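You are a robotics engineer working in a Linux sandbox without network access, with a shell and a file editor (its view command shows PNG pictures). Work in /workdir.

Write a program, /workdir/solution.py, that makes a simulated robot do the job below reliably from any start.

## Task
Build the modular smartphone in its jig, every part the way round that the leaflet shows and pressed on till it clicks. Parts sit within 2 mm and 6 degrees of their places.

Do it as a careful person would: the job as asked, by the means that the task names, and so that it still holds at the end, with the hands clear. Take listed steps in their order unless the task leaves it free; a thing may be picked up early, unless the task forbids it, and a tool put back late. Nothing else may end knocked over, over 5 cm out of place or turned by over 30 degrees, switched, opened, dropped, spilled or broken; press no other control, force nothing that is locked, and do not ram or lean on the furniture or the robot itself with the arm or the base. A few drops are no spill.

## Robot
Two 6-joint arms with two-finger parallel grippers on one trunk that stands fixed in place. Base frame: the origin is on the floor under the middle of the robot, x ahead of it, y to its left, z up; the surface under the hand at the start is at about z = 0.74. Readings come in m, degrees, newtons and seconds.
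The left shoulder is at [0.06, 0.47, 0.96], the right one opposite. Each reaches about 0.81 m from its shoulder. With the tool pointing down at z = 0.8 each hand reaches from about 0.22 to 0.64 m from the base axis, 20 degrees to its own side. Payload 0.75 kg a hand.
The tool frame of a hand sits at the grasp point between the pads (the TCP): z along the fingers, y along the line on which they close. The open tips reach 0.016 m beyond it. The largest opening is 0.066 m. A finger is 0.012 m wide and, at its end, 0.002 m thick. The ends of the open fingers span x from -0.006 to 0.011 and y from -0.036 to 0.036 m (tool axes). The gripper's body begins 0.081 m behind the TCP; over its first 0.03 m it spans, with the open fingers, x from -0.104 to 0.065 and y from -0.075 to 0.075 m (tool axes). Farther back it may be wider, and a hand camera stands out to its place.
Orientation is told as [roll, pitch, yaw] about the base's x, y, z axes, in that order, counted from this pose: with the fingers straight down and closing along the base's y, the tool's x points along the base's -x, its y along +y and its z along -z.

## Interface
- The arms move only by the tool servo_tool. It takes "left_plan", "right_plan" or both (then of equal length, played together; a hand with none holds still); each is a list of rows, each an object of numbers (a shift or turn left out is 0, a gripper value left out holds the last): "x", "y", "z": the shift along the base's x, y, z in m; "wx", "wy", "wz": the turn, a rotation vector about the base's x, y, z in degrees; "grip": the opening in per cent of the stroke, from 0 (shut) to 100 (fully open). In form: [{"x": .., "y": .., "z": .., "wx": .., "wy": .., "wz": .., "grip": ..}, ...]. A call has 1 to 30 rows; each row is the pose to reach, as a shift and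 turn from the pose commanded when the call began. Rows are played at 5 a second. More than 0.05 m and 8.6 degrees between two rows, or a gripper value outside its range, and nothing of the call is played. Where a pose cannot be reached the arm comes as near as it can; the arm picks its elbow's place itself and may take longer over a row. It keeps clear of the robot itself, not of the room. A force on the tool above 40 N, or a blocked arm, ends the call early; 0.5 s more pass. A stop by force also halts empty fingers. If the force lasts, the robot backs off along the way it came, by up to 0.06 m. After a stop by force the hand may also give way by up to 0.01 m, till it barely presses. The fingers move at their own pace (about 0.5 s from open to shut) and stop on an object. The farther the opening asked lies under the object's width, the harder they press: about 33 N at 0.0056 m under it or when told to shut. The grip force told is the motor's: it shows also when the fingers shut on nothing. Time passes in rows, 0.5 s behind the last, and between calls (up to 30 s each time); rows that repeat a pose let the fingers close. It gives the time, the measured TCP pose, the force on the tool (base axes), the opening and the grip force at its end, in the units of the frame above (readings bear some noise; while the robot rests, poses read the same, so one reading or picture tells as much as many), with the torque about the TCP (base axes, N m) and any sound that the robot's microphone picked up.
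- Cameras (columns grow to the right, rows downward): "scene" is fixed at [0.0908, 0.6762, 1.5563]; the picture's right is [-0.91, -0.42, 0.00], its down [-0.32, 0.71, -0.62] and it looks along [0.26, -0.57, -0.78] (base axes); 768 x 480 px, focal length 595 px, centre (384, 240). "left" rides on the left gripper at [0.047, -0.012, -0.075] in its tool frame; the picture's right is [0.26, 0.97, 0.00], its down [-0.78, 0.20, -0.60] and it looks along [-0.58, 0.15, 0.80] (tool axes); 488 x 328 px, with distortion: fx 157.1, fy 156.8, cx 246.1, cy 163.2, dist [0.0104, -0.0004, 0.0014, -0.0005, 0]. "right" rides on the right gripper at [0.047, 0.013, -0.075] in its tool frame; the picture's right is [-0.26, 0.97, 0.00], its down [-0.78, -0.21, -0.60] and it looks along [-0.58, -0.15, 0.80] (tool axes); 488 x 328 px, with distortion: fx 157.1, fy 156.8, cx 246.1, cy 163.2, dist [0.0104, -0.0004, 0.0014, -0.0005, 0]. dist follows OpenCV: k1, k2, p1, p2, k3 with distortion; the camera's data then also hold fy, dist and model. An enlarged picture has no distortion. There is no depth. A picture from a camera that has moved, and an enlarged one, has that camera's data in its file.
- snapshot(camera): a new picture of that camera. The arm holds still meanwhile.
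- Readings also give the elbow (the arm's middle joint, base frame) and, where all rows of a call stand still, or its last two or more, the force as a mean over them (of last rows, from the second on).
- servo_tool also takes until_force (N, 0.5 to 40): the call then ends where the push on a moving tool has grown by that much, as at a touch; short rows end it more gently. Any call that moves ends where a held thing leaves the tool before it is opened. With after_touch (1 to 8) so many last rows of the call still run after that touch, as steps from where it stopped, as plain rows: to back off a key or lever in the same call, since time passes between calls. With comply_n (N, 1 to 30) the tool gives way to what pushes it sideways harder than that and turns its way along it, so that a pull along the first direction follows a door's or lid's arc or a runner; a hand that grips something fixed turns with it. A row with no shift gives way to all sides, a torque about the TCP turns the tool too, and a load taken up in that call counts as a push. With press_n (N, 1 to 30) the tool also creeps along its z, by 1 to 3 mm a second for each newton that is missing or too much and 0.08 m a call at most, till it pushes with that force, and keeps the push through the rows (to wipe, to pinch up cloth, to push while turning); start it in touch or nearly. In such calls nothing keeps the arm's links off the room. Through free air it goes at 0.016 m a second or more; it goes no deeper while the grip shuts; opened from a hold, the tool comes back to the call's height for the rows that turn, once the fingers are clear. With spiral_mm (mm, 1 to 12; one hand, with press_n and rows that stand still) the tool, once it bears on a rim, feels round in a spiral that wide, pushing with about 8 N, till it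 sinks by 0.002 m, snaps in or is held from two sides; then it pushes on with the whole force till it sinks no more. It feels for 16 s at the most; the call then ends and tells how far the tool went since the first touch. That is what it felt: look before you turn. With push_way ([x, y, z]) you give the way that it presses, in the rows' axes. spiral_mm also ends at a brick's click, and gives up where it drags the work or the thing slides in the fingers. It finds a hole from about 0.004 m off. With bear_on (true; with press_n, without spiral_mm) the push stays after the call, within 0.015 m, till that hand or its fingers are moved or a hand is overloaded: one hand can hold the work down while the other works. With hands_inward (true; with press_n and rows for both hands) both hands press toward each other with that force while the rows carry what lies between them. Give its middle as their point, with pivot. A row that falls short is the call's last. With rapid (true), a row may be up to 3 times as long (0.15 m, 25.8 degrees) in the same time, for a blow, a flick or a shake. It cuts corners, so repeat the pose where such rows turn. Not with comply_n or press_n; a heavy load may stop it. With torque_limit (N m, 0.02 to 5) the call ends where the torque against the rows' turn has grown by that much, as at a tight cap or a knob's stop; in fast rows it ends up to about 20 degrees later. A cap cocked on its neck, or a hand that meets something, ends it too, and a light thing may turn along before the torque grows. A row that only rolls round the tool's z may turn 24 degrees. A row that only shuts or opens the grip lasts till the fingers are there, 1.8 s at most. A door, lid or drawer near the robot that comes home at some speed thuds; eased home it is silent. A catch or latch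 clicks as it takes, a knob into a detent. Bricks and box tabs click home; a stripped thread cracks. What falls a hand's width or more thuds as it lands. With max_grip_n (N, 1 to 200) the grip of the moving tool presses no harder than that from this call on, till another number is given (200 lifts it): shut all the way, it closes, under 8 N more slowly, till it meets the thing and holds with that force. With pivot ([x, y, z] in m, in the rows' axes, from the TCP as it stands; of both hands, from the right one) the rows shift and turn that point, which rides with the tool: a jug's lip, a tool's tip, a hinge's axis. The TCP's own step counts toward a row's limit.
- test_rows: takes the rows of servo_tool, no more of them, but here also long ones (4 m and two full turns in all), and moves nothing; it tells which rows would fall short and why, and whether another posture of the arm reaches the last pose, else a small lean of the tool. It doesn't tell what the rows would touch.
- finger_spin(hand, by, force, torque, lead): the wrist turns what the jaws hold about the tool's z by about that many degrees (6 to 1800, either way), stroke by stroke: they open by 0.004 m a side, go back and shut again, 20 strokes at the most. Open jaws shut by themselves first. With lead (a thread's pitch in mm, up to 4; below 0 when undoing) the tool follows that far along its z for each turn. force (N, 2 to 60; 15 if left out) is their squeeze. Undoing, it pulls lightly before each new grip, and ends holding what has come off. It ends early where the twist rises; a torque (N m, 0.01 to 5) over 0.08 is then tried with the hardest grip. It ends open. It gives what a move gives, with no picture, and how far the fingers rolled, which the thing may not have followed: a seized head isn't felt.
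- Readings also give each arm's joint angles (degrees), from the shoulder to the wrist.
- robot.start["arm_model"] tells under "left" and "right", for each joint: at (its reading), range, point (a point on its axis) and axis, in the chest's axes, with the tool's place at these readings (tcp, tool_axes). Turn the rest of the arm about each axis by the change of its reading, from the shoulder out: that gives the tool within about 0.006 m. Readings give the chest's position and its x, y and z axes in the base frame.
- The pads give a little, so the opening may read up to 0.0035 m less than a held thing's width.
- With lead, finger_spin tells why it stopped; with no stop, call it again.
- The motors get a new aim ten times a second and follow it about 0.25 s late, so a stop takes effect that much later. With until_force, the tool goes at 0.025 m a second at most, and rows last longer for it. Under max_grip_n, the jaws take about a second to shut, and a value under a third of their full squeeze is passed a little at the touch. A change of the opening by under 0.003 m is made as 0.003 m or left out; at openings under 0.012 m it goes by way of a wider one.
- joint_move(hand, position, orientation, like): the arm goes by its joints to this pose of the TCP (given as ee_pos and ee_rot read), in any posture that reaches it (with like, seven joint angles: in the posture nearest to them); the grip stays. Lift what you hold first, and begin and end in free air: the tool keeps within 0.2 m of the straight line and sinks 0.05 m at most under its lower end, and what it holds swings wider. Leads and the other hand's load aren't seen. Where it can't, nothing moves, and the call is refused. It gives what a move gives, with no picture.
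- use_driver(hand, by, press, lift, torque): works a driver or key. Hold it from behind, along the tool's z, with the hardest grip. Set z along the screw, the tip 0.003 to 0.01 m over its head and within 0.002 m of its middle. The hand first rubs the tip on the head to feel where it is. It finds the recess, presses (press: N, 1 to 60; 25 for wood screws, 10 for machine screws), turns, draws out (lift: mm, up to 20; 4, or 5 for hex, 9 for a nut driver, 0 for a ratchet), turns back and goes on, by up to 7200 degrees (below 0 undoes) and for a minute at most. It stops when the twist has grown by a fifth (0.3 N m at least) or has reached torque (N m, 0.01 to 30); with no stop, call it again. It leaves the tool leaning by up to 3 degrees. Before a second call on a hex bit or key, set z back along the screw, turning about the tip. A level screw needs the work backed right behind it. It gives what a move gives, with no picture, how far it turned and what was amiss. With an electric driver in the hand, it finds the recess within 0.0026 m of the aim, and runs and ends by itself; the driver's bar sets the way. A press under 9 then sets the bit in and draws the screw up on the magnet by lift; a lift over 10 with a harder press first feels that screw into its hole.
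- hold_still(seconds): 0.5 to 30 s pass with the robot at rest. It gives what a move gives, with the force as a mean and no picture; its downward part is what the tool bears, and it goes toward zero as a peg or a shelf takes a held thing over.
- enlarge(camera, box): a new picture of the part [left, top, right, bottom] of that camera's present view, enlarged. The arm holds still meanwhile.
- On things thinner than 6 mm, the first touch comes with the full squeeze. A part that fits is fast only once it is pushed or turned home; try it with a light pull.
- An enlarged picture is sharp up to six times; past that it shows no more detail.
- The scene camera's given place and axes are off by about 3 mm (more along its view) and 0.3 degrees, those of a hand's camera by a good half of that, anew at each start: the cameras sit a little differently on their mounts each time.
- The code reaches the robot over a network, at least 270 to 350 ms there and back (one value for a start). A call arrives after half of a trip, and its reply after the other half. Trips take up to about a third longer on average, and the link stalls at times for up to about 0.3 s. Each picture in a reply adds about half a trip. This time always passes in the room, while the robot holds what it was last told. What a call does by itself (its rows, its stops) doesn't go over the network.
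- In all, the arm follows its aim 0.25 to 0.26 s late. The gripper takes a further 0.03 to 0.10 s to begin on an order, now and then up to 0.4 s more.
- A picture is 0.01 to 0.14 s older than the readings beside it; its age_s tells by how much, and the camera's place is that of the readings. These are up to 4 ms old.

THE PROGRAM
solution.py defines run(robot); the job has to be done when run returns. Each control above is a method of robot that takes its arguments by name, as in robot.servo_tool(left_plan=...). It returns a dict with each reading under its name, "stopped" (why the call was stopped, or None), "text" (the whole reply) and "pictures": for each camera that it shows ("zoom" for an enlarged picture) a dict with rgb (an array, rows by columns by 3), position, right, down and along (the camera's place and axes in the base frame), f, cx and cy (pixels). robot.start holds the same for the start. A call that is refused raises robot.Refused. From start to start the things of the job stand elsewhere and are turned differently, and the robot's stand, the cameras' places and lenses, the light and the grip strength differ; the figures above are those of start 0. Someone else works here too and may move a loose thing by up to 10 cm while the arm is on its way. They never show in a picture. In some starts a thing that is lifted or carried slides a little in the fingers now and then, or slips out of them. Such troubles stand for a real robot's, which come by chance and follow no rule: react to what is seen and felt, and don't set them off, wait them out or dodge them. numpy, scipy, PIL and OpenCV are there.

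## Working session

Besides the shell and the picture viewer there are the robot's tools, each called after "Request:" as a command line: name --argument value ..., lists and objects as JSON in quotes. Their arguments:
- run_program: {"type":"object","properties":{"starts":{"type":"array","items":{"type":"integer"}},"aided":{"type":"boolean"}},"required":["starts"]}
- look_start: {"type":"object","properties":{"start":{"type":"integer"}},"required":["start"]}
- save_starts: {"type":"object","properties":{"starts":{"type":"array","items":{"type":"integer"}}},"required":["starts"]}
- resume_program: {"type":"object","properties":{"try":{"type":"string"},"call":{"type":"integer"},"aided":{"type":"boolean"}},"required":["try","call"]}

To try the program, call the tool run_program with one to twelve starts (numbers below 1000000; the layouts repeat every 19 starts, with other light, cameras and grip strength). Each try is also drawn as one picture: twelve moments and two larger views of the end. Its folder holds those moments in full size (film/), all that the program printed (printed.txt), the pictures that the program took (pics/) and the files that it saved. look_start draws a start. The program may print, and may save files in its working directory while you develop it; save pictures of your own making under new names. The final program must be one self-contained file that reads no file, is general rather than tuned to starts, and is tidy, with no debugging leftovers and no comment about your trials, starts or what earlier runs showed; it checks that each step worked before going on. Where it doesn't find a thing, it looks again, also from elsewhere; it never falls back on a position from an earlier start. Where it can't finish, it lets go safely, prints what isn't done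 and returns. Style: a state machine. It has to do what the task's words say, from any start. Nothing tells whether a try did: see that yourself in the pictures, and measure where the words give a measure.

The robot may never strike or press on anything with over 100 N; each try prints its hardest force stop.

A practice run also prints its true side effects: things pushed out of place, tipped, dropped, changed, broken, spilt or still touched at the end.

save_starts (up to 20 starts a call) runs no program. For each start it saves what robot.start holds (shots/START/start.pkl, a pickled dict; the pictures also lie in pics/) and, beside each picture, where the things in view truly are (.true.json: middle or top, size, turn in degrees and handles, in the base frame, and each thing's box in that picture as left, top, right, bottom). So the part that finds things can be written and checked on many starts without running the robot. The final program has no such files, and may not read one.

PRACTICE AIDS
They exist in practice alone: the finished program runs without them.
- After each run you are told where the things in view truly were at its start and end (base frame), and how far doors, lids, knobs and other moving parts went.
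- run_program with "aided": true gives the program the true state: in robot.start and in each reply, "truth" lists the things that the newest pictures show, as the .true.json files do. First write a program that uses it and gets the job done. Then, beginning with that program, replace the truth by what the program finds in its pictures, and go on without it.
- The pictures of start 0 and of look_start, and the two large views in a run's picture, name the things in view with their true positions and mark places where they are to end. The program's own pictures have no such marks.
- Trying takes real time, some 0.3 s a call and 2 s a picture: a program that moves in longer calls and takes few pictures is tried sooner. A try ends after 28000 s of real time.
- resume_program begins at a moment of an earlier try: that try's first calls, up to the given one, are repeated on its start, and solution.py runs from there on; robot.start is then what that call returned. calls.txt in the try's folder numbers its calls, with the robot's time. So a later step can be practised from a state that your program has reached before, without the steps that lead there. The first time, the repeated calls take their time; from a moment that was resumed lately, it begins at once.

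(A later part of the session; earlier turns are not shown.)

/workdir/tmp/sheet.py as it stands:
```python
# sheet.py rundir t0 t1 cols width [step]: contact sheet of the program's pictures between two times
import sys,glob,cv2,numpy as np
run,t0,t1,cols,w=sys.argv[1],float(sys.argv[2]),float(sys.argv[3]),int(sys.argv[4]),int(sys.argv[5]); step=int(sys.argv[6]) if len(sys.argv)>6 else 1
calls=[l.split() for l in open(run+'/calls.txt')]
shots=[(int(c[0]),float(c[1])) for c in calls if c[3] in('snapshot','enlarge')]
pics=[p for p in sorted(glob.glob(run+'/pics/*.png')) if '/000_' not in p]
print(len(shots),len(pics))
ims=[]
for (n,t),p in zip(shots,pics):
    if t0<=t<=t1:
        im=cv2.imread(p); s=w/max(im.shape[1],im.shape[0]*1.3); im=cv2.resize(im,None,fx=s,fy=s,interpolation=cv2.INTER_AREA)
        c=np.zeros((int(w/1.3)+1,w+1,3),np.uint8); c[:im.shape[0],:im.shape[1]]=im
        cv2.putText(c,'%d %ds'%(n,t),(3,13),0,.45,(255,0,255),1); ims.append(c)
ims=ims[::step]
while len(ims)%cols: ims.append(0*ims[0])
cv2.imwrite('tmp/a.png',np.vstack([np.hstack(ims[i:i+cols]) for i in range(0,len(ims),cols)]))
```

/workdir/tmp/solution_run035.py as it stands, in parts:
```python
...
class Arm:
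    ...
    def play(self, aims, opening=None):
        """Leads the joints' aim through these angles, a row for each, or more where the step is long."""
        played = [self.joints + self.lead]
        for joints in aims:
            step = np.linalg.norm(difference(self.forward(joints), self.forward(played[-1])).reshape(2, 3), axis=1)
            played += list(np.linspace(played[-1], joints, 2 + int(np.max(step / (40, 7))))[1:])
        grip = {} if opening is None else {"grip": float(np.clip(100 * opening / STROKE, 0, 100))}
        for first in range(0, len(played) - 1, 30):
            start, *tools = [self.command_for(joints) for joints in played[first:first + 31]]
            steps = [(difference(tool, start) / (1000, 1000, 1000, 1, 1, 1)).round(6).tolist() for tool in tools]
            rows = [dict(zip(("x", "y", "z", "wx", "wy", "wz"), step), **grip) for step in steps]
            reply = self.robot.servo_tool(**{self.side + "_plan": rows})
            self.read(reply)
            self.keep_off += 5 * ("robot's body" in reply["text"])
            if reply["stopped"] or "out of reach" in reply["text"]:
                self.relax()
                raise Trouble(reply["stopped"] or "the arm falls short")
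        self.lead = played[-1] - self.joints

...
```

View /workdir/tmp/a.png

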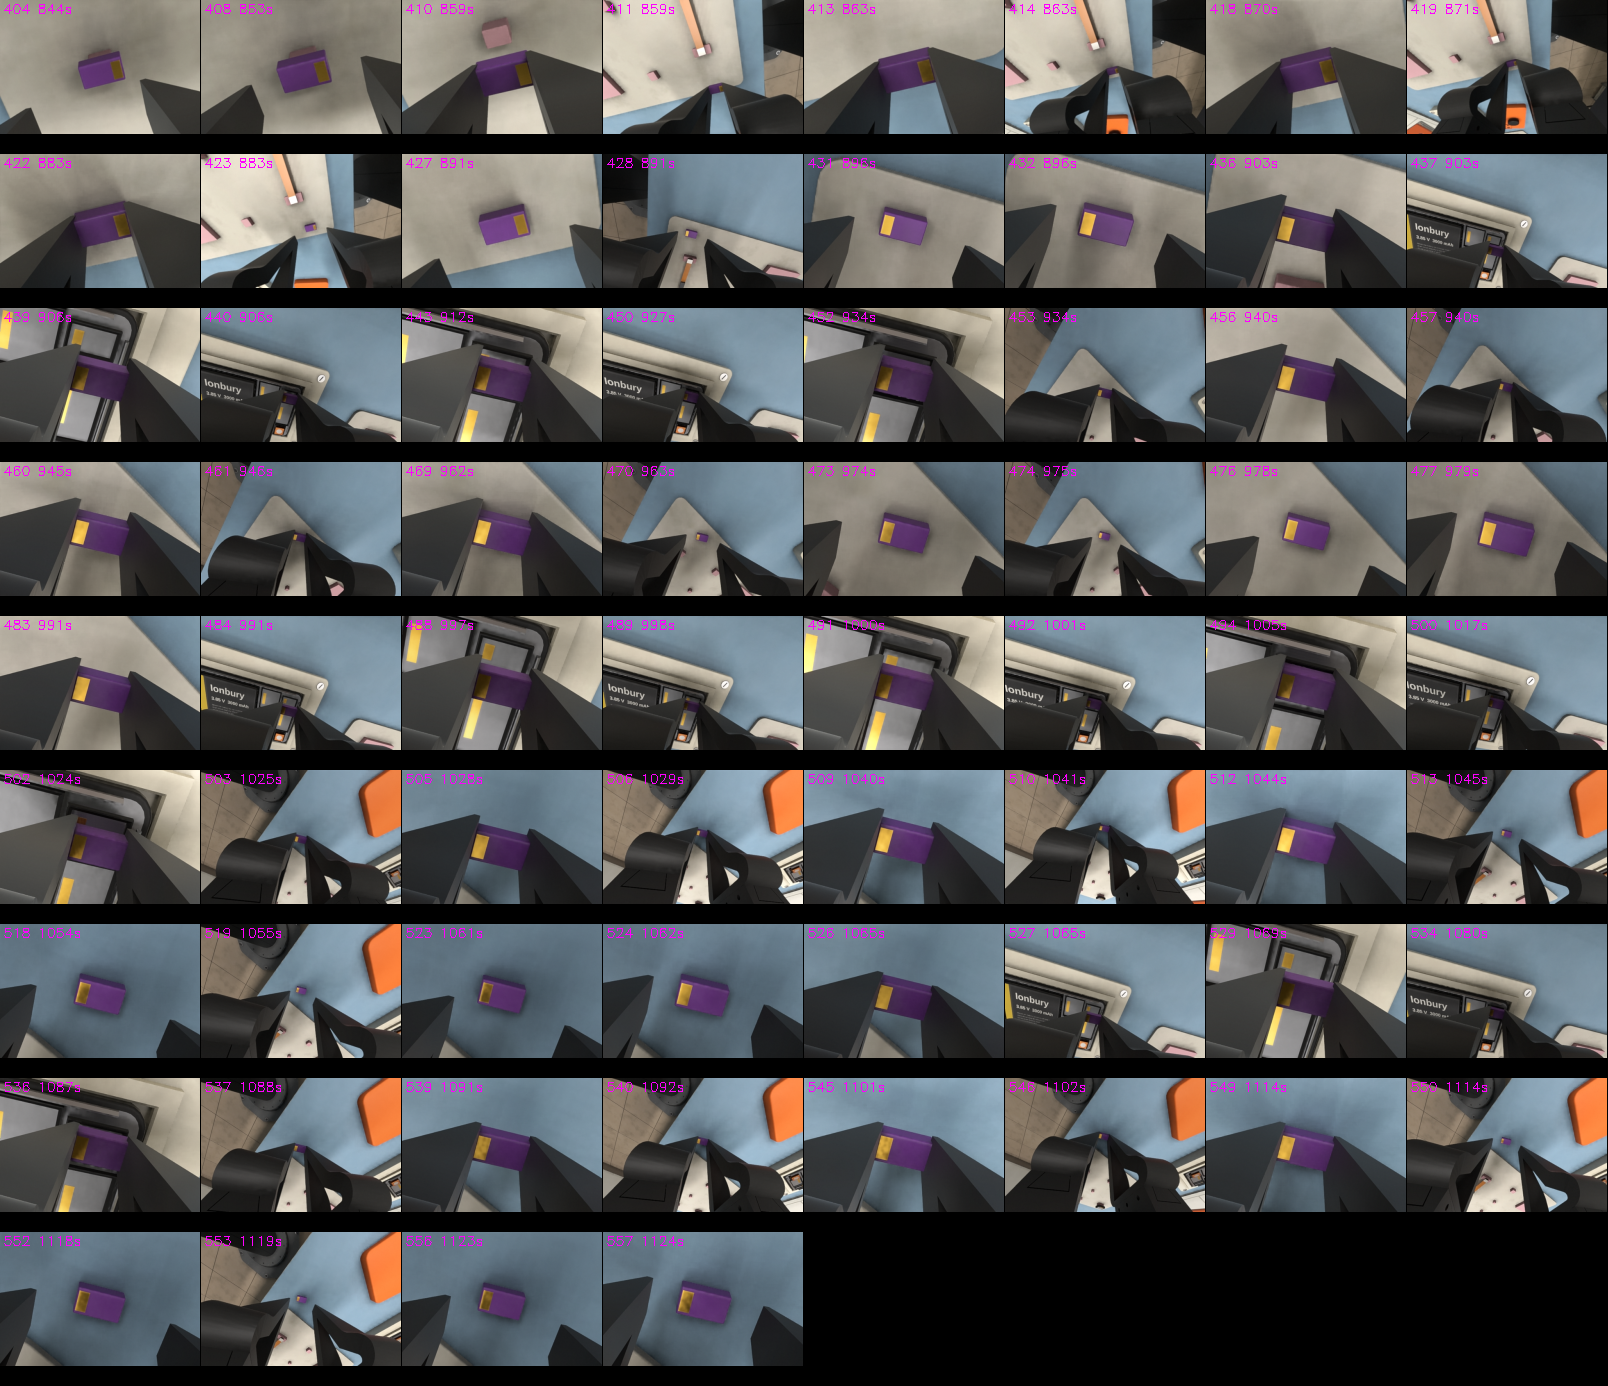

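```bash
cd /workdir; cat dev/p2_vision.py
```

```text
# ------------------------------------------------------------------ vision

SPACING = 4.0  # pixels between the points at which a model is compared with a picture


class Picture:
    """A picture without distortion, and the pose of the camera that took it."""

    def __init__(self, data):
        self.rgb = data["rgb"].astype(np.float32)
        self.size = np.array(self.rgb.shape[1::-1])
        self.f, self.centre = data["f"], np.array([data["cx"], data["cy"]]) - 0.5
        axes = Rotation.from_matrix(np.array([data["right"], data["down"], data["along"]]).T)
        self.pose = pose(1000 * np.array(data["position"]), axes.as_matrix())

    def moved(self, at):
        other = copy.copy(self)
        other.pose = at
        return other

    def softened(self, place, grain):
        """A copy that shows no detail finer than grain mm at that place."""
        other = copy.copy(self)
        other.rgb = cv2.GaussianBlur(self.rgb, (0, 0), max(0.3, 0.35 * grain * self.f / self.project(place)[1]))
        return other

    def project(self, points):
        """The pixels of points, and their depths."""
        local = apply(inverse(self.pose), points)
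        return self.centre + self.f * local[..., :2] / np.maximum(local[..., 2:], 1.0), local[..., 2]

    def rays(self, pixels):
        return np.c_[(pixels - self.centre) / self.f, np.ones(len(pixels))] @ self.pose[:3, :3].T

    def shows(self, points, margin=3):
        pixels, depth = self.project(points)
        return (depth > 15) & np.all((pixels > margin) & (pixels < self.size - 1 - margin), axis=-1)

    def colours(self, pixels):
        pixels = pixels.astype(np.float32)
        return cv2.remap(self.rgb, pixels[..., 0], pixels[..., 1], cv2.INTER_CUBIC, borderMode=cv2.BORDER_REPLICATE)


def enlarge(robot, camera, view, points):
    """An enlarged picture of the part of a camera's view that holds these points."""
    pixels = np.clip(view.project(points)[0], 0, view.size)
    low, high = pixels.min(0), pixels.max(0)
    size = view.size * np.clip(np.max((high - low) / view.size), 1 / 6, 0.99)
    corner = np.clip((low + high - size) / 2, 0.1, view.size - size - 0.1)
    reply = robot.enlarge(camera=camera, box=np.r_[corner, corner + size].tolist())
    return Picture(reply["pictures"]["zoom"]).moved(view.pose)


def tone(colours):
    return np.log(np.maximum(colours, 0).astype(np.float32) + 30)


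def unlike(first, second, lighting=0.6):
    """How different two tones are. That share of a difference in brightness is put down to the lighting."""
    change = first - second
    return np.linalg.norm(change - lighting * change.mean(-1, keepdims=True), axis=-1)


def ground_grid(middle, cells, grain):
    xs, ys = np.meshgrid(*[np.arange(-cells, cells + 1) * grain] * 2)
    return middle + np.dstack([xs, ys, 0 * xs])


class Cast:
    """What the models say a camera sees at some pixels."""

    def __init__(self, picture, pixels, bodies):
        count = len(pixels)
        self.depth, self.body = np.full(count, np.inf), np.full(count, -1)
        self.colour = np.tile(np.array(BENCH, float), (count, 1))
        self.shiny, self.vague = np.zeros(count, bool), np.zeros(count, bool)
        rays, (us, vs) = picture.rays(pixels), pixels.T.copy()
        for number, body in enumerate(bodies):
            to_camera = inverse(picture.pose) @ body.pose
            eye, local_rays = inverse(to_camera)[:3, 3], rays @ body.pose[:3, :3]
            for solid in body.solids:
                corners = apply(to_camera, solid.corners)
                if corners[:, 2].max() < 1:
                    continue
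                outline = picture.centre + picture.f * corners[:, :2] / np.maximum(corners[:, 2:], 0.01)
                low, high = outline.min(0), outline.max(0)
                near = np.flatnonzero((us >= low[0]) & (us <= high[0]) & (vs >= low[1]) & (vs <= high[1]))
                if len(near):
                    self.meet(solid, number, body.pose[2, :3], eye, local_rays[near], near)

    def meet(self, solid, number, up, eye, rays, near):
        slope = solid.planes[:, :3] @ rays.T + 1e-12
        reach = -(solid.planes[:, :3] @ eye + solid.planes[:, 3])[:, None] / slope
        entries = np.where(slope < 0, reach, -np.inf)
        enter, leave = entries.max(0), np.where(slope > 0, reach, np.inf).min(0)
        hit = (enter < leave) & (enter > 0) & (enter < self.depth[near])
        light = 0.7 + 0.3 * np.maximum(solid.planes[:, :3] @ up, 0)
        index = near[hit]
        self.depth[index], self.body[index] = enter[hit], number
        self.colour[index] = solid.colour * light[entries[:, hit].argmax(0), None]
        self.shiny[index], self.vague[index] = solid.shiny, solid.vague


class Edges:
    """Points on the visible edges of some bodies, with the change of colour across each."""

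    def __init__(self, picture, bodies, others):
        starts, ends, owner = [], [], []
        for number, body in enumerate(bodies):
            for solid in body.solids:
                if not solid.vague:
                    corners = apply(body.pose, solid.corners)
                    starts.append(corners[solid.edges[:, 0]])
                    ends.append(corners[solid.edges[:, 1]])
                    owner.append(np.full(len(solid.edges), number))
        starts, ends, owner = np.vstack(starts), np.vstack(ends), np.concatenate(owner)
        depth = np.maximum(picture.project((starts + ends) / 2)[1], 80)
        lengths = np.linalg.norm(ends - starts, axis=1) * picture.f / depth / SPACING
        counts = (lengths + np.arange(len(lengths)) * 0.618 % 1).astype(int)
        edge = np.repeat(np.arange(len(counts)), counts)
        share = (np.arange(len(edge)) - (np.cumsum(counts) - counts)[edge] + 0.5) / counts[edge]
        points = starts[edge] + share[:, None] * (ends - starts)[edge]
        inside = picture.shows(points)
        edge, share, points = edge[inside], share[inside], points[inside]
        pixels, depth = picture.project(points)
        along = unit(picture.project(points + 0.1 * unit((ends - starts)[edge]))[0] - pixels)
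        normals = along[:, ::-1] * (1, -1)
        seen = Cast(picture, np.vstack([pixels + step * normals for step in (0, -1.2, 1.2)]), bodies + others)
        colour, body = seen.colour.reshape(3, -1, 3), seen.body.reshape(3, -1)
        contrast = colour[2] - colour[1]
        shiny = seen.shiny.reshape(3, -1)[1:]
        outline = body[1] != body[2]
        marked = np.linalg.norm(contrast, axis=1) > np.where(outline, 0.24, 0.36) * (colour[1:].mean((0, 2)) + 40)
        keep = ((seen.depth[:len(points)] > depth - 0.08) & ~seen.vague.reshape(3, -1).any(0)
                & (marked | outline & shiny.any(0)) & np.any(body[1:] == owner[edge], axis=0))
        self.either_way = (shiny.any(0) & (np.where(shiny[..., None], 999, colour[1:]).min((0, 2)) > 65))[keep]
        self.points, self.normals, self.contrast = points[keep], normals[keep], unit(contrast[keep])
        self.owner, self.edge, self.share = owner[edge][keep], edge[keep], share[keep]
        self.blur = np.maximum(0.25 * picture.f / depth[keep], 1.0)

    def find(self, picture, points, reach):
        """How far along its normal the picture shows each point's edge, and how clearly (0 to 1)."""
        steps = np.arange(-np.ceil(reach) - 2, np.ceil(reach) + 2.1)
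        lines = picture.project(points)[0][:, None] + steps[:, None] * self.normals[:, None]
        along = self.normals[:, None, ::-1] * (1, -1)
        profile = sum(picture.colours(lines + k * along) for k in (-1, 0, 1)) / 3
        change = (profile[:, 2:] - profile[:, :-2]) / (profile.mean((1, 2), keepdims=True) + 40)
        total = np.linalg.norm(change, axis=2)
        wanted = np.einsum("nsc,nc->ns", change, self.contrast)
        score = np.where(self.either_way[:, None], 0.7 * total, wanted - 0.4 * np.sqrt(np.maximum(total ** 2 - wanted ** 2, 0)))
        before, middle, after = score[:, :-2], score[:, 1:-1], score[:, 2:]
        clear = np.where((middle > before) & (middle >= after), np.clip((middle - 0.04) / 0.16, 0, 1), 0)
        best = np.argmax(clear * np.sqrt(np.abs(middle)) * np.exp(-(steps[2:-2] / reach) ** 2), axis=1)
        rows = np.arange(len(best))
        a, b, c = before[rows, best], middle[rows, best], after[rows, best]
        return steps[2:-2][best] + np.clip((c - a) / (2 * (2 * b - a - c) + 1e-9), -0.5, 0.5), clear[rows, best]

    def slopes(self, picture, points, frame):
        """The motion of each point along its normal, in pixels, per mm and degree that frame moves."""
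        local = apply(inverse(picture.pose), points)
        gradient = np.c_[self.normals, -np.sum(self.normals * local[:, :2], axis=1) / local[:, 2]] * picture.f / local[:, 2:]
        gradient = gradient @ picture.pose[:3, :3].T @ frame[:3, :3]
        return np.c_[gradient, np.radians(np.cross(apply(inverse(frame), points), gradient))]


class Fit:
    """Moves bodies as one till their edges lie on those of a picture.

    The others stay and only hide things. doubt is how far the bodies may be off along and about the
    axes of frame, after the motion start. The outcome is the motion in the base frame, and the share
    of the edges that were found, in all (score) and for each body (found).
    """

    def __init__(self, picture, bodies, others, frame, doubt, reaches, start=np.eye(4)):
        self.motion, self.score, self.found = start, 0.0, {}
        frame, prior, step = from_vector(to_vector(start @ frame)), np.diag(1 / np.square(doubt)), np.zeros(6)
        for reach in reaches:
            drawn = self.motion
            edges = Edges(picture, [body.moved(drawn @ body.pose) for body in bodies], others)
            if len(edges.points) < 15:
                return
            for _ in range(3):
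                points = apply(self.motion @ inverse(drawn), edges.points)
                offsets, clarity = edges.find(picture, points, reach)
                slopes = edges.slopes(picture, points, frame @ from_vector(step))
                change, trust = np.zeros(6), min(1.0, 50 / len(offsets))
                for width in (reach, 0.6 * reach, 0.4 * reach, 0.3 * reach):
                    weights = trust * clarity / (1 + ((offsets - slopes @ change) / width) ** 2) ** 2
                    information = slopes.T @ (weights[:, None] * slopes) + prior
                    change = np.linalg.solve(information, slopes.T @ (weights * offsets) - prior @ step)
                step = step + change
                self.motion = frame @ from_vector(step) @ inverse(frame) @ start
        good = clarity * (np.abs(offsets - slopes @ change) < edges.blur)
        self.score = good.mean()
        self.found = {body.name: good[edges.owner == k].mean() for k, body in enumerate(bodies) if np.sum(edges.owner == k) >= 15}


def outlines(image, valid):
    """The colour gradients of a top view, levelled so that weak and strong edges count alike."""
    smooth = cv2.GaussianBlur(tone(image), (0, 0), 1.0)
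    gradient = np.dstack([cv2.Sobel(smooth, cv2.CV_32F, *way, scale=0.125) for way in ((1, 0), (0, 1))])
    gradient /= np.sqrt(np.sum(gradient ** 2, axis=2, keepdims=True) + 0.06 ** 2)
    return gradient * cv2.erode(valid.astype(np.uint8), np.ones((5, 5)))[..., None]


def peaks(maps, count, apart):
    """Yields the highest values in some maps that are so many pixels apart, each with its shift from the middle and the number of its map."""
    best, which = np.max(maps, axis=0), np.argmax(maps, axis=0)
    for _ in range(count):
        _, value, _, (u, v) = cv2.minMaxLoc(best)
        yield value, np.array([u, v]) - len(best) // 2, which[v, u]
        cv2.circle(best, (u, v), apart, -9, -1)


def search(picture, bodies, hiding, middle, span, yaws, grain, count=1):
    """Slides and turns bodies about middle, over a top view of the picture with grain mm to the
    pixel. Returns the motions to the best few places."""
    corners = np.vstack([body.corners() for body in bodies])
    half = int(np.linalg.norm(corners[:, :2] - middle[:2], axis=1).max() / grain) + 5
    slide = int(span / grain)
    ground = ground_grid(middle, half + slide, grain)
    pixels, valid = picture.project(ground)[0], picture.shows(ground, 1)
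    if hiding:
        valid[valid] = Cast(picture, pixels[valid], hiding).body < 0
    view = outlines(picture.softened(middle, grain).colours(pixels), valid)
    patch = picture.project(ground_grid(middle, half, grain))[0].reshape(-1, 2)
    shape, matches, model, drawn_at = (2 * half + 1,) * 2, [], None, None
    for yaw in yaws:
        turn = pose(middle) @ flat(0, 0, 0, yaw) @ pose(-middle)
        if model is None or abs(yaw - drawn_at) > 20:
            drawn = Cast(picture, patch, [body.moved(turn @ body.pose) for body in bodies])
            model, drawn_at = drawn.colour.reshape(*shape, 3).astype(np.float32), yaw
        turned = cv2.warpAffine(model, cv2.getRotationMatrix2D((half, half), drawn_at - yaw, 1), shape, borderValue=BENCH)
        template = outlines(turned, np.ones(shape, bool))
        match = sum(cv2.matchTemplate(view[..., k:k + 3], template[..., k:k + 3], cv2.TM_CCORR) for k in (0, 3))
        matches.append(match / np.sum(template ** 2))
    return [pose(middle) @ flat(*shift * grain, 0, yaws[which]) @ pose(-middle) for _, shift, which in peaks(matches, count, max(3, half // 2))]


def match(picture, bodies, others, frame, doubt, span, turn):
    """Fits bodies near where they are thought to be. A fit that reaches farther, or starts from where a
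    search within span mm and turn degrees finds them, is taken only if it is clearly better."""
    best, wide = (Fit(picture, bodies, others, frame, doubt, reaches) for reaches in ((4, 3, 2), (16, 8, 4, 2)))
    if wide.score > best.score + 0.04:
        best = wide
    if best.score < 0.7:
        middle = bodies[0].pose[:3, 3]
        grain = max(np.hypot(*SIZES[bodies[0].name][:2]) / 120, picture.project(middle)[1] / picture.f, 0.3)
        start, = search(picture, bodies, [], middle, span, np.arange(-turn, turn + 1, 4), grain)
        found = Fit(picture, bodies, others, frame, doubt, (12, 6, 3, 2), start)
        if found.score > best.score + 0.08:
            best = found
    return best


def surface(points, bodies, side):
    """The height of some bodies over each point, seen from above (side 1) or from below (-1)."""
    eye = points.mean(0) + side * 1e5 * UP
    camera = Picture(dict(rgb=np.zeros((1, 1, 3)), f=1e5, cx=0, cy=0, position=eye / 1000, right=(1, 0, 0), down=(0, -side, 0), along=-side * UP))
    return eye[2] - side * Cast(camera, camera.project(points)[0], bodies).depth


def at_rest(part, eye, others, share=1.0):
    """Moves a part along the line of sight and lets it lean, so that it rests on what is under that share of it."""
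    middle, ray, heading = part.middle, part.middle - eye, flat(0, 0, 0, yaw_of(part.footing))
    level = part.moved(heading @ lying(part.name, part.face))
    halves = np.abs(part.face @ SIZES[part.name])[:2] * share / 2 - 0.4
    grid = apply(heading, list(itertools.product(*[np.linspace(-half, half, 2 + int(2 * half)) for half in halves], [0])))
    under = surface(grid, [level], -1)
    grid, under = grid[np.isfinite(under)], under[np.isfinite(under)]
    for _ in range(2):
        lifts = np.maximum(surface(grid + middle, others, 1), TABLE) - under
        planes = ConvexHull(np.vstack([grid + lifts[:, None] * UP, (0, 0, 0)])).equations
        plane = max(planes[planes[:, 2] > 0.05], key=lambda plane: plane[3] / plane[2])
        middle = middle + ray * ((level.middle[2] - plane[3]) / plane[2] - middle[2]) / ray[2]
    lean = Rotation.align_vectors([plane[:3]], [UP])[0].as_matrix()
    return part.moved(pose(middle, lean) @ pose(-level.middle) @ level.pose)


def resting_doubt(part):
    """How far a part that rests on something may be off; the more it leans, the less sure is its lean."""
    lean = 0.7 + 0.3 * tilt_of(part.footing)
    return 4, 4, 0.7 + 0.1 * lean, lean, lean, 6


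def misfit(view, balance, colours, shiny=False):
    """How unlike the tones of a picture are to these colours. Light ones may also show a highlight."""
    plain = unlike(view, tone(colours) + balance, np.where(shiny, 0.85, 0.6)[..., None])
    glaring = unlike(view, np.minimum(tone(2 * colours + 50) + balance, tone(255)), 0.3) + 0.05
    return np.where(colours.max(-1) > 150, np.minimum(plain, glaring), plain)


def evidence(picture, part, others):
    """How much better a picture agrees with the models if a part is among them. Its outline and its details
    count, unless the other things have an edge there too, and its colours. A part in full view gets about 2."""
    edges, (length, width, _) = Edges(picture, [part], others), SIZES[part.name]
    if len(edges.points) < 15:
        return -1.0
    scale = picture.f / picture.project(part.middle)[1]
    step, detail = SPACING / scale, edges.edge >= len(part.solids[0].edges)
    offsets, clarity = edges.find(picture, edges.points, max(2, 0.375 * scale))
    votes = np.minimum(3 * clarity, 1) * (np.abs(offsets) < 1.5 * edges.blur) - 0.5
    across = picture.project(edges.points)[0] + np.linspace(-scale, scale, 5)[:, None, None] * edges.normals
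    known = np.ptp(Cast(picture, across.reshape(-1, 2), others).colour.reshape(5, -1, 3), axis=0).max(1) > 15
    votes[known & (votes > 0)] = 0
    shape = np.sum(votes[~detail]) / max(np.sum(~detail), 1) + np.sum(votes[detail]) / max(np.sum(detail), 20 / step)
    pixels = np.dstack(np.meshgrid(*[np.arange(2.0, size, SPACING) for size in picture.size]))
    view, pixels = tone(picture.colours(pixels)).reshape(-1, 3), pixels.reshape(-1, 2)
    drawn, bare = Cast(picture, pixels, [part] + others), Cast(picture, pixels, others)
    balance, inside = np.median(view - tone(drawn.colour), axis=0), drawn.body == 0
    misfits = misfit(view[inside], balance, drawn.colour[inside], drawn.shiny[inside])
    gains = np.clip(4 * (unlike(view, tone(bare.colour) + balance)[inside] - misfits), -1, 1)
    return 2 * shape + 1.4 * np.sum(gains) * step ** 2 / (length * width) - 2 * np.sum(np.minimum(misfits, 0.4)) / max(len(misfits), 1)


def directions(tones):
    """The edges of a top view: how strong they are (0 to 1) and which way they run, as two numbers for each pixel."""
    smooth = cv2.GaussianBlur(tones, (0, 0), 1.0)
    across, down = (cv2.Sobel(smooth, cv2.CV_32F, *way, scale=0.125) for way in ((1, 0), (0, 1)))
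    return [np.sum(product, axis=2) / (np.sum(across ** 2 + down ** 2, axis=2) + 0.05 ** 2) for product in (across ** 2 - down ** 2, 2 * across * down)]


class TopView:
    """A picture laid flat within span of a place, to look in it for a part of that radius. What counts
    are the colours and edges that the known bodies don't account for."""

    def __init__(self, picture, bodies, middle, span, radius):
        self.picture, self.grain = picture, max(radius / 40, span / 130, 0.35)
        self.half, self.slide = int(radius / self.grain) + 4, int(span / self.grain)
        self.patch = picture.project(ground_grid(middle, self.half, self.grain))[0]
        ground = ground_grid(middle, self.half + self.slide, self.grain)
        pixels = picture.project(ground)[0]
        bare = Cast(picture, pixels.reshape(-1, 2), bodies)
        hidden = np.isin(bare.body, [number for number, body in enumerate(bodies) if body.name == "finger"])
        self.shown = picture.shows(ground, 1) & ~hidden.reshape(ground.shape[:2])
        self.view, model = tone(picture.softened(middle, self.grain).colours(pixels)), tone(bare.colour.reshape(ground.shape))
        self.balance = np.median((self.view - model)[self.shown | ~self.shown.any()], axis=0)
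        play = max(int(1 / self.grain), 1)
        shifts = itertools.product((-play, 0, play), repeat=2)
        self.oddness = np.min([unlike(self.view, np.roll(model, shift, (0, 1)) + self.balance) for shift in shifts], axis=0)
        known = cv2.dilate(np.hypot(*directions(model)), np.ones((2 * play + 1,) * 2))
        self.edges = [layer * self.shown * (1 - 0.7 * known) for layer in directions(self.view)]
        self.gains = {}

    def gain(self, colour):
        """How much better a colour suits each pixel than that of the known bodies."""
        if tuple(colour) not in self.gains:
            misfits = misfit(self.view, self.balance, colour, shiny=np.ptp(colour) < 10 and colour[0] > 110)
            self.gains[tuple(colour)] = self.shown * (np.clip(4 * (self.oddness - misfits), -1, 1) - np.minimum(misfits, 0.4))
        return self.gains[tuple(colour)]

    def scores(self, part):
        """How well a part suits the picture at each shift from the middle."""
        drawn = Cast(self.picture, self.patch.reshape(-1, 2), [part])
        colours = np.where(drawn.body[:, None] < 0, 999, drawn.colour.round()).reshape(*self.patch.shape[:2], 3)
        outline, area = directions(tone(colours)), np.sum(drawn.body == 0)
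        layers = [(edges, 2 * own / np.sum(np.square(outline))) for edges, own in zip(self.edges, outline)]
        for colour, count in zip(*np.unique(drawn.colour[drawn.body == 0].round(), axis=0, return_counts=True)):
            if count > 0.04 * area:
                layers.append((self.gain(colour), np.all(colours == colour, axis=2) / area))
        return sum(cv2.matchTemplate(np.float32(layer), np.float32(template), cv2.TM_CCORR) for layer, template in layers)


def guesses(picture, name, middle, span, bodies):
    """Slides and turns a part, lying on each of its faces, within span of a place. Returns it in the likeliest poses, the best first."""
    size, found = SIZES[name], []
    view = TopView(picture, bodies, middle, span, np.linalg.norm(size) / 2)
    yaws = np.arange(0, 90, 15 if np.linalg.norm(size) < 32 else 6)
    for face, quarter in itertools.product([face for face in FACES[:3] + FACES[4:5] if abs(face[2] @ size) < 45], range(0, 360, 90)):
        parts = [Body(name, pose(middle, about("z", quarter + yaw) @ face) @ pose(-size[2] / 2 * UP)) for yaw in yaws]
        for score, shift, which in peaks([view.scores(part) for part in parts], 3, view.half):
            found.append((score, parts[which].moved(flat(*shift * view.grain, 0) @ parts[which].pose)))
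    return [part for _, part in sorted(found, key=lambda guess: -guess[0])]


def sightings(picture, name, place, span, hand, others):
    """Fits the best guesses for a part within span of a place, and then turns the best
    one over within its outline. Returns the evidence and the part for each."""
    def fitted(part, stages):
        for reaches in stages:
            part = at_rest(part, picture.pose[:3, 3], others)
            part.pose = Fit(picture, [part], hand + others, pose(part.middle), resting_doubt(part), reaches).motion @ part.pose
        return evidence(picture, part, hand + others), part

    seen = [fitted(part, ((24, 12, 6), (8, 4), (4, 2))) for part in guesses(picture, name, place, span, hand + others)[:12]]
    middle = pose(SIZES[name][2] / 2 * UP)
    _, best = max(seen, key=lambda sighting: sighting[0])
    return seen + [fitted(best.moved(best.pose @ middle @ pose(turn=about(axis, 180)) @ inverse(middle)), ((8, 4), (4, 2))) for axis in "xyz"]
```

```bash
cd /workdir; awk '{printf "%s ", $0; if (NR%6==0) print ""}' runs/035_start63/calls.txt | sed 's/servo_tool/S/g; s/enlarge/E/g; s/ s / /g' | sed -n 76,96p; python tmp/sheet.py runs/035_start63 980 1200 8 200
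```

```text
451 1015.0 E 452 1018.8 S 453 1019.2 E 454 1022.0 S 455 1023.7 S 456 1027.0 S 
457 1027.4 E 458 1033.0 S 459 1033.5 E 460 1034.2 E 461 1037.5 S 462 1038.0 E 
463 1038.6 E 464 1041.7 S 465 1043.1 S 466 1043.4 E 467 1044.1 E 468 1045.9 S 
469 1048.6 S 470 1050.5 S 471 1050.8 E 472 1051.6 E 473 1059.0 S 474 1060.0 S 
475 1066.9 S 476 1069.0 S 477 1069.3 E 478 1072.7 S 479 1074.8 S 480 1076.9 S 
481 1078.9 S 482 1081.8 S 483 1084.0 S 484 1086.9 S 485 1089.0 S 486 1091.6 S 
487 1095.5 S 488 1102.6 S 489 1105.9 S 490 1106.3 E 491 1107.1 E 492 1115.9 S 
493 1116.3 E 494 1117.0 E 495 1121.1 S 496 1123.0 S 497 1123.3 E 498 1126.1 S 
499 1128.2 S 500 1130.3 S 501 1132.5 S 502 1134.6 S 503 1136.8 S 504 1138.9 S 
505 1141.0 S 506 1143.2 S 507 1145.2 S 508 1147.3 S 509 1149.0 S 510 1151.7 S 
511 1152.1 E 512 1154.5 S 513 1154.9 E 514 1155.6 E 515 1158.5 S 516 1160.7 S 
517 1162.8 S 518 1163.1 E 519 1163.9 E 520 1167.1 S 521 1168.4 S 522 1168.8 E 
523 1169.6 E 524 1172.0 S 525 1174.8 S 526 1176.7 S 527 1177.0 E 528 1177.9 E 
529 1185.2 S 530 1187.5 S 531 1187.9 E 532 1190.8 S 533 1193.8 S 534 1195.9 S 
535 1198.8 S 536 1200.9 S 537 1203.0 S 538 1204.9 S 539 1207.8 S 540 1214.7 S 
541 1219.5 S 542 1220.0 E 543 1220.6 E 544 1224.4 S 545 1224.8 E 546 1227.6 S 
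547 1229.5 S 548 1231.2 S 549 1234.8 S 550 1235.2 E 551 1241.4 S 552 1241.8 E 
553 1242.5 E 554 1245.6 S 555 1247.9 S 556 1248.3 E 557 1249.0 E 558 1252.2 S 
559 1253.5 S 560 1254.0 E 561 1254.7 E 562 1256.7 S 563 1259.4 S 564 1261.5 S 
565 1262.0 E 566 1262.7 E 567 1269.9 S 568 1276.2 S 569 1276.6 E 570 1279.9 S 
571 1281.9 S 572 1283.9 S 573 1286.0 S 574 1288.1 S 575 1291.0 S 576 1293.0 S 
253 253
```

View /workdir/tmp/a.png

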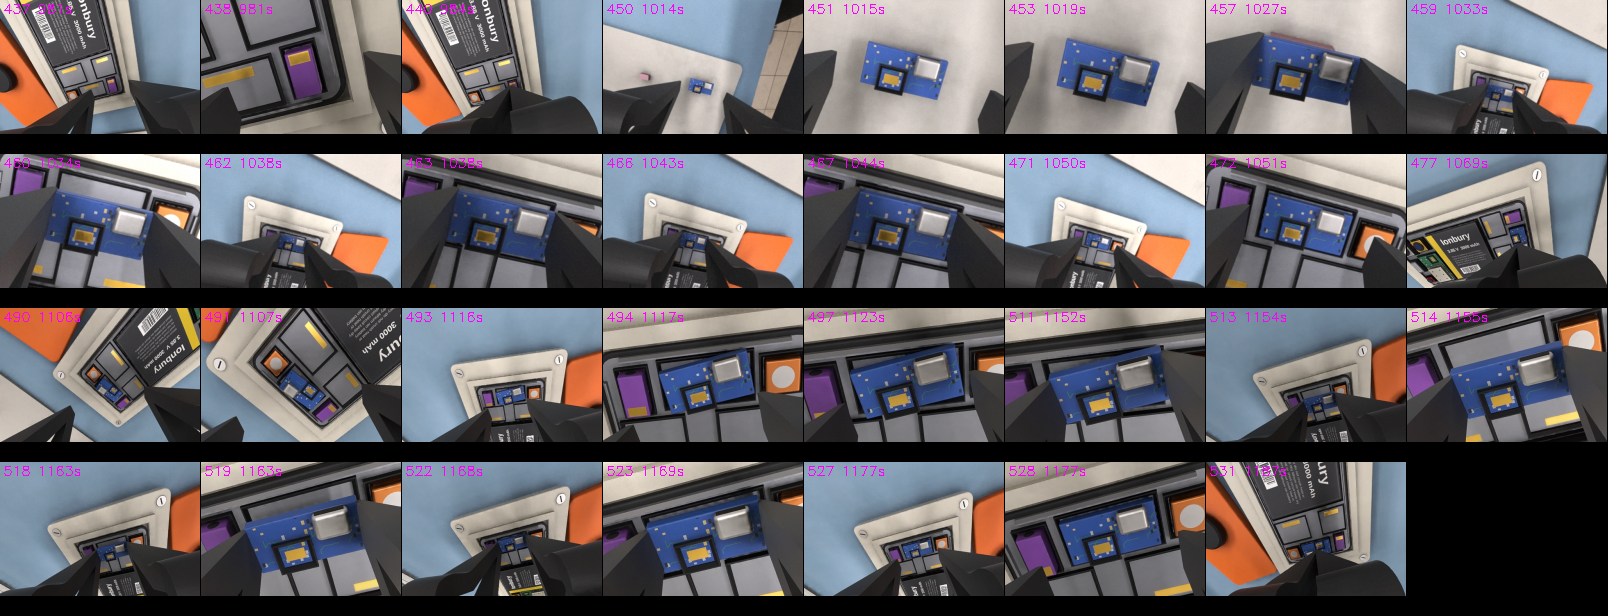

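```bash
cd /workdir; grep -H "passed its limit\|blocked" runs/0[23]*/log.txt | grep -v TROUBLE | cut -c1-150; ls runs/*/log.pkl | wc -l; cat tmp/lg.py
```

```text
runs/025_start18/log.txt:   !! 589 stopped in row 4 (left hand): the arm was blocked (hand on the robot's body); the commanded pose is now the measure
runs/025_start8/log.txt:   !! 1001 stopped in row 6 (right hand): the force on the tool passed its limit at 63 N (the readings are from after the stop
runs/025_start8/log.txt:   !! 1091 stopped in row 6 (right hand): the force on the tool passed its limit at 40 N (the readings are from after the stop
runs/031_start13/log.txt:   !! 446 stopped in row 30 (right hand): the force on the tool passed its limit at 40 N (the readings are from after the sto
runs/031_start4/log.txt:   !! 649 stopped in row 6 (left hand): the force on the tool passed its limit at 58 N (the readings are from after the stop);
runs/033_start53/log.txt:   !! 116 stopped in row 3 (left hand): the force on the tool passed its limit at 40 N (the readings are from after the stop)
runs/033_start6/log.txt:   !! 4407 stopped in row 8 (left hand): the force on the tool passed its limit at 47 N (the readings are from after the stop)
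72
# lg.py run first last [fits]: compact log
import sys,re,glob
f=(glob.glob(f'/workdir/runs/{sys.argv[1]}/log.txt') or sorted(glob.glob(f'/workdir/runs/{sys.argv[1]}*/log.txt')))[0]; a,b=int(sys.argv[2]),int(sys.argv[3]); lvl=int(sys.argv[4]) if len(sys.argv)>4 else 0; n=0
for l in open(f):
    m=re.search(r'@(\d+)',l) or re.search(r'!! (\d+)',l)
    if m: n=int(m[1])
    if a<=n<=b:
        if l.startswith('      fit') and lvl<2: continue
        if re.match(r'    [LR] ',l) and lvl<1: continue
        print(re.sub(r' +',' ',l.rstrip())[:190])
```

```bash
cd /workdir; cat dev/p4_plan.py
```

```text
# ---------------------------------------------------------------- planning

CARRY = 790.0  # the height at which the fingertips, or what they hold, cross the bench
CLEAR = 270.0  # and how far they then stay ahead of the robot

# The leaflet's order, with each part's seat in the frame.
SEATS = {name: (*POCKETS[name], 0) for name in ("battery", "logic board", "silver camera", "gold camera", "earpiece", "red camera")}
SEATS["chip shield"] = (-45, -17, 3)
SEATS.update({name: (*POCKETS[name], 0) for name in ("vibration module", "headphone module", "socket board", "card reader", "speaker")})
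SEATS.update({"flex strip": (9.5, 3.8, 4), "back shell": (0, 0, 0.4), "lens bezel": (-52, 22, 11.5)})

RESTING_HEIGHT = 1.2  # a part lies that far above its seat till it is pressed


def box_holds(name):
    """Holds across a box's width and across its length: in the middle, or toward an end where something is in the way."""
    size = SIZES[name]
    height = 2.2 if name == "battery" else 1.0 if size[2] < 4 else 1.6
    return [(height * UP + end * min(size[1 - across] / 2 - 1, 6) * np.eye(3)[1 - across], turn, size[across], 1.5 * abs(end))
            for turn, across in ((0, 1), (90, 0)) for end in (0, -1, 1)]


# Where the fingertips take hold of a part, how they are turned, the width that they close on,
# and a cost for holds that are less sure.
HOLDS = {name: box_holds(name) for name in SEATS}
HOLDS.update({"socket board": [((0, 0, 1.0), 0, 28, 0), ((0, -8.5, 1.0), 90, 14, 3)],
              "flex strip": [((0, 0, 2.6), 0, 7.1, 0), ((0, 0, 3.2), 90, 22, 3)],
              "back shell": [((6, 0, 16), turn, 33.4, 0) for turn in range(0, 180, 30)]})
SPARES = {15: 0.0, 9: 0.2, 6: 0.6, 4: 1.4}  # how much wider than a part the fingers may open to take it, and at what cost
# Where a part is pressed.
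PRESS_POINTS = {name: (0, 0, SHAPES[name][-1].corners[:, 2].max()) for name in SEATS}
PRESS_POINTS.update({"flex strip": (0, 0, 5.2), "back shell": (6, 0, 22)})

TILTS = np.arange(-48, 49, 4)
RELAY_COST = 2.5
ROBOT = Body("robot", np.eye(4), [block(0, 0, 362, 1300, 800, 842, BLACK, vague=True),
                                  *[disc(60, y, 160, 842, 1000, BLACK, vague=True) for y in (-470, 470)]])
KEEP_OUT = Body("robot", np.eye(4), [block(0, 0, 362, 1300, TABLE, 842, BLACK), *ROBOT.solids[1:]])


def leaning_tip(point, turn, tilt, shift):
    """A pose of the fingertips, tilted about the line on which they close. Their lower corner is at the
    height of point, and their middle is moved by shift so that this corner comes nearer to it."""
    lift = TIP_WIDTH / 2 * abs(np.sin(np.radians(tilt)))
    return pose(point, about("z", turn) @ FINGERS_DOWN) @ pose((np.sign(tilt) * shift, 0, -lift), about("y", tilt))


def crowding(tips, openings, obstacles):
    """A cost for how near the fingers come to other things, at each of these poses and openings."""
    outline = np.array([(x * (5 + 0.25 * up), side * (out + 0.45 * up), -up, 1)
                        for x in (-1, 0, 1) for side in (-1, 1) for out, up in ((0.1, 0), *[(2, up) for up in (0, 2, 5, 8, 11, 15)])])
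    points = outline + openings[:, None, None] / 2 * np.sign(outline) * (0, 1, 0, 0)
    near = [body for body in obstacles if distance(tips[0, :3, 3], [body]) < 70]
    return 0.4 * np.maximum(1 - distance((points @ tips.transpose(0, 2, 1))[..., :3], near).min(1), 0) ** 2


def likeness(tips, tip):
    """How like one pose of the fingertips each of some others is (0 to 1)."""
    apart = np.sum((tips - tip)[:, :3, 2:] ** 2 / (0.3 ** 2, 6 ** 2), axis=(1, 2))
    return np.exp(-apart) * (tips[:, :3, 1] @ tip[:3, 1]) ** 2


def hand_at(tips):
    return HAND_POINTS @ tips[..., :3, :3].swapaxes(-1, -2) + tips[..., None, :3, 3]


def headroom(tips, obstacles):
    """A cost for how near the body of a leaning hand comes to the bench and the things on it."""
    hand = hand_at(tips)
    room = hand[..., 2] - TABLE
    low = room < 45
    if low.any():
        room[low] = np.minimum(room[low], distance(hand[low], obstacles))
    return np.where(room.min(-1) > 8, (np.maximum(16 - room.min(-1), 0) / 3) ** 2, np.inf)


def lying_holds(part):
    """Holds for a part that isn't upright, in the axes of its footing: across the middle or near an end."""
    stands = lying(part.name, part.face)
    core = apply(stands, SHAPES[part.name][part.name == "flex strip"].corners)
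    middle, size, whole = (core.min(0) + core.max(0)) / 2, np.ptp(core, axis=0), np.ptp(part.moved(stands).corners(), axis=0)
    middle[2] = max(whole[2] - 7, 1.2)
    return [(middle + end * max(size[1 - across] / 2 - 4, 0) * np.eye(3)[1 - across], turn, size[across], 0.3 * abs(end))
            for turn, across in ((0, 1), (90, 0)) for end in (-1, 0, 1) if whole[across] < min(size[across] + 4, STROKE - 4)]


class Grips:
    """The ways to hold a part: the poses of the fingertips in the part's axes, and the widths that they close on.
    A hand that leans toward its camera's side sees the bench at a slant, so a fallen part is rather taken otherwise."""

    def __init__(self, part):
        base, holds = (np.eye(4), HOLDS[part.name]) if part.upright else (inverse(lying(part.name, part.face)), lying_holds(part))
        ways = [(base @ leaning_tip(point, turn + half, tilt, min(abs(tilt) / 6, 2.5)), width,
                 cost + max(width + 9 - STROKE, 0) + 4 * (tilt < -20 and not part.upright))
                for point, turn, width, cost in holds for half in (0, 180) for tilt in TILTS]
        if not ways:
            raise Trouble("the part can't be taken as it lies")
        self.poses, self.widths, self.costs = map(np.array, zip(*ways))


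def strain(arm, tips, jig):
    """How awkward each of these poses of the fingertips is for an arm; infinite where it is out of reach.
    The hand keeps away from the robot, its camera most of all, and from the leaflet, which leans back beyond the work."""
    _, lift, elbow, roll, pitch, twist = arm.joints_for(tips).T
    raised_elbow = arm.joints_for(raised(tips, 40))[:, 2]
    tilt = np.degrees(np.arccos(np.clip(-tips[:, 2, 2], -1, 1)))
    slant = np.degrees(np.arccos(-tips[:, 2, :3] @ unit(arm.tip_in_tool[:3, 3] - arm.mount[:3, 3])))
    hand = hand_at(tips)
    leaflet = np.maximum(jig[0, 3] + 95, tips[:, :1, 3] + 45) + 0.5 * (hand[..., 2] - TABLE) - hand[..., 0]
    room = np.minimum(distance(hand, [KEEP_OUT]) - 15 * (HAND_POINTS[:, 0] < -80), leaflet).min(1)
    cost = (tilt / 18) ** 2 + (slant / 70) ** 2 + (twist / 400) ** 2 + (np.maximum(arm.keep_off - room, 0) / 6) ** 2
    cost += np.maximum(34 - elbow, 0) / 12 + (np.maximum(lift - 74, 0) / 2.5) ** 2
    within = (lift < 78) & (elbow > 22) & (raised_elbow > 18) & (pitch > 12) & (pitch < 120) & (np.abs(roll) < 100) & (np.abs(twist) < 165)
    return np.where(within, cost, np.inf)


def easiest(arms, tips, jig, extra=0.0):
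    """The arm and the pose that are least awkward, with an extra cost for each pose."""
    costs = np.array([strain(arm, tips, jig) for arm in arms]) + extra
    if not np.isfinite(costs.min()):
        raise Trouble("out of reach")
    arm, way = np.unravel_index(costs.argmin(), costs.shape)
    return arms[arm], tips[way]


def viewpoints(arms, point, height, turns=(0,)):
    """Poses of the fingertips that point at a place from that far, upright or leaning toward a shoulder."""
    tips = []
    for arm, turn, tilt in itertools.product(arms, turns, range(0, 51, 5)):
        lean = Rotation.from_rotvec(tilt * unit(np.cross(UP, arm.shoulder - point)), degrees=True).as_matrix()
        tips.append(pose(point, lean @ about("z", turn) @ FINGERS_DOWN) @ pose((0, 0, -height)))
    return np.array(tips)


def pressing_pose(name, seat, others, arms, jig):
    """The arm and the pose for pressing a part with the shut fingers. The push has to go through the part's
    middle, so fingers that lean bear on it with their lower corner. Upright ones keep it level."""
    ways = list(itertools.product(range(0, 360, 30), TILTS))
    tips = seat @ np.array([leaning_tip(PRESS_POINTS[name], turn, tilt, TIP_WIDTH / 2 * np.cos(np.radians(tilt))) for turn, tilt in ways])
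    arm, tip = easiest(arms, tips, jig, 2 * crowding(tips, np.zeros(len(tips)), others) + [1.0 * (tilt != 0) for _, tilt in ways])
    return arm, raised(tip, RESTING_HEIGHT)


def resting_places(part, others, arms, front):
    """Level poses for a part with free room around: on a board, on its pad, or on the table between the other
    things and its front edge. Those that are nearest to both shoulders are taken, and those nearest to the part."""
    boards = [body for body in others if body.name in BOARDS]
    length, width, _ = SIZES[part.name]
    corners = np.vstack([body.corners() for body in [part, *others]])[:, :2]
    nearest = front + max(length, width, 50) / 2
    outline = ConvexHull(np.vstack([corners, corners * (0, 1) + (nearest - 10, 0)]))
    grid = np.array(list(itertools.product(*map(np.arange, (nearest, outline.min_bound[1]), outline.max_bound, (6, 10)))))
    grid = grid[(grid @ outline.equations[:, :2].T + outline.equations[:, 2]).max(1) < -9]
    outer = np.array([(x * length, y * width, 0) for x in np.linspace(-0.5, 0.5, 9) for y in (-0.5, 0, 0.5)])
    feet = (0.7 * outer + (3, 0, 0) * np.sign(outer) if length < 90 and part.upright else outer + 9 * np.sign(outer)) - UP
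    places = []
    for level in (TABLE, TABLE + BOARD_TOP, TABLE + POST_TOP):
        higher = [Body(body.name, body.pose, [solid]) for body in others for solid in body.solids[:None if body in boards else 2]
                  if apply(body.pose, solid.corners)[:, 2].max() > level + 1]
        spots = np.c_[grid, np.full(len(grid), level)]
        spots = spots[(distance(spots, higher) > min(length, width) / 2 + 11) & ((level == TABLE) | (distance(spots - UP, boards) < 0))]
        orders = [np.argsort(np.max([np.linalg.norm(spots - end, axis=1) for end in ends], axis=0))[:120]
                  for ends in ([arm.shoulder for arm in arms], [part.pose[:3, 3]])]
        for yaw, order in itertools.product(yaw_of(boards[-1].pose) + np.arange(0, 360, 30), orders):
            turn, at = about("z", yaw), spots[order, None]
            free = distance(at + outer @ turn.T, higher).min(1) > 11
            free &= (level == TABLE) | (distance(at + feet @ turn.T, boards).max(1) < 0)
            places += [pose(spot, turn) for spot in at[free, 0][:30:10]]
    if not places:
        raise Trouble("there is no free place")
    return np.array(places)


def leanings(part):
    """The poses in which a part that isn't upright may be let go: standing on one edge, and nearer to upright than
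    it lies now. From upside down that is on its side at least; from its side it has to lean so far that it tips over."""
    poses = []
    for way, lean in itertools.product([(1, 0, 0), (-1, 0, 0), (0, 1, 0), (0, -1, 0)], range(0, 91 if part.face is FACES[1] else 41, 5)):
        edge = way * SIZES[part.name] / 2
        leaning = pose(edge, Rotation.from_rotvec(lean * np.cross(UP, way), degrees=True).as_matrix()) @ pose(-edge)
        poses.append(raised(leaning, -part.moved(leaning).corners()[:, 2].min()))
    return np.array(poses)


def rightings(part, grips, places, others, arms, jig):
    """For each arm and each grip: the cost and the pose of the best way to turn a part toward upright on one of these places."""
    poses = leanings(part)
    costs, goals = np.full((len(arms), len(grips.poses)), np.inf), np.zeros((len(arms), len(grips.poses), 4, 4))
    for way, (grip, width) in enumerate(zip(grips.poses, grips.widths)):
        tips = poses @ grip
        drops = np.maximum(0.5 + np.abs(tips[:, 2, :2]) @ (TIP_WIDTH / 2, width / 2 + 2) - tips[:, 2, 3], 0)
        tips[:, 2, 3] += TABLE + drops
        falls = np.array([tilt_of(leaning) for leaning in poses]) / 3 + drops / 2
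        total = falls + headroom(tips, []) + (np.degrees(np.arccos(np.clip(-tips[:, 2, 2], -1, 1))) / 18) ** 2
        if np.isfinite(total.min()):
            best = total.argmin()
            ends = places @ raised(poses[best], drops[best])
            cost = np.array([strain(arm, ends @ grip, jig) for arm in arms]) + headroom(ends @ grip, others)
            costs[:, way], goals[:, way] = cost.min(1) + falls[best], ends[cost.argmin(1)]
    return costs, goals


class Route:
    """How a part gets from where it lies toward its seat: the arm, the grip, and where it is set down. A part that
    isn't upright is turned first. If no one grip suits both ends, the part is set down in between and taken anew."""

    def __init__(self, part, seat, others, arms, jig, front, failed):
        grips = Grips(part)
        tips = part.pose @ grips.poses
        parts = [body for body in others if body.name in SEATS]

        def costs(at):
            return np.array([strain(arm, at @ grips.poses, jig) for arm in arms]) + headroom(at @ grips.poses, others)

        opened = np.array([3 * crowding(tips, grips.widths + spare - 1, others) + cost for spare, cost in SPARES.items()])
        taking = costs(part.pose) + opened.min(0) + grips.costs + sum(4 * likeness(tips, tip) for tip in failed)
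        if part.upright:
            ending = costs(seat) + crowding(seat @ grips.poses, grips.widths + 4, parts) + grips.costs
            self.purpose, goals = "seat", seat
        else:
            ending, goals = rightings(part, grips, resting_places(part, others, arms, front), others, arms, jig)
            self.purpose, ending = "turn", ending + grips.costs
        total = taking + ending
        self.cost = total.min()
        if not self.cost < taking.min() + ending.min() + RELAY_COST:
            for place in resting_places(part, others, arms, front) @ lying(part.name, part.face):
                resting = costs(place)
                cost = (taking + resting).min() + (resting + ending).min() + RELAY_COST
                if cost < self.cost:
                    self.purpose, goals, self.cost, total = "rest", place, cost, taking + resting
        if not np.isfinite(self.cost):
            raise Trouble("out of reach")
        arm, way = np.unravel_index(total.argmin(), total.shape)
        self.arm, self.grip, self.width = arms[arm], grips.poses[way], grips.widths[way]
        self.goal = goals[arm, way] if self.purpose == "turn" else goals
        self.spare = list(SPARES)[opened[:, way].argmin()]
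```

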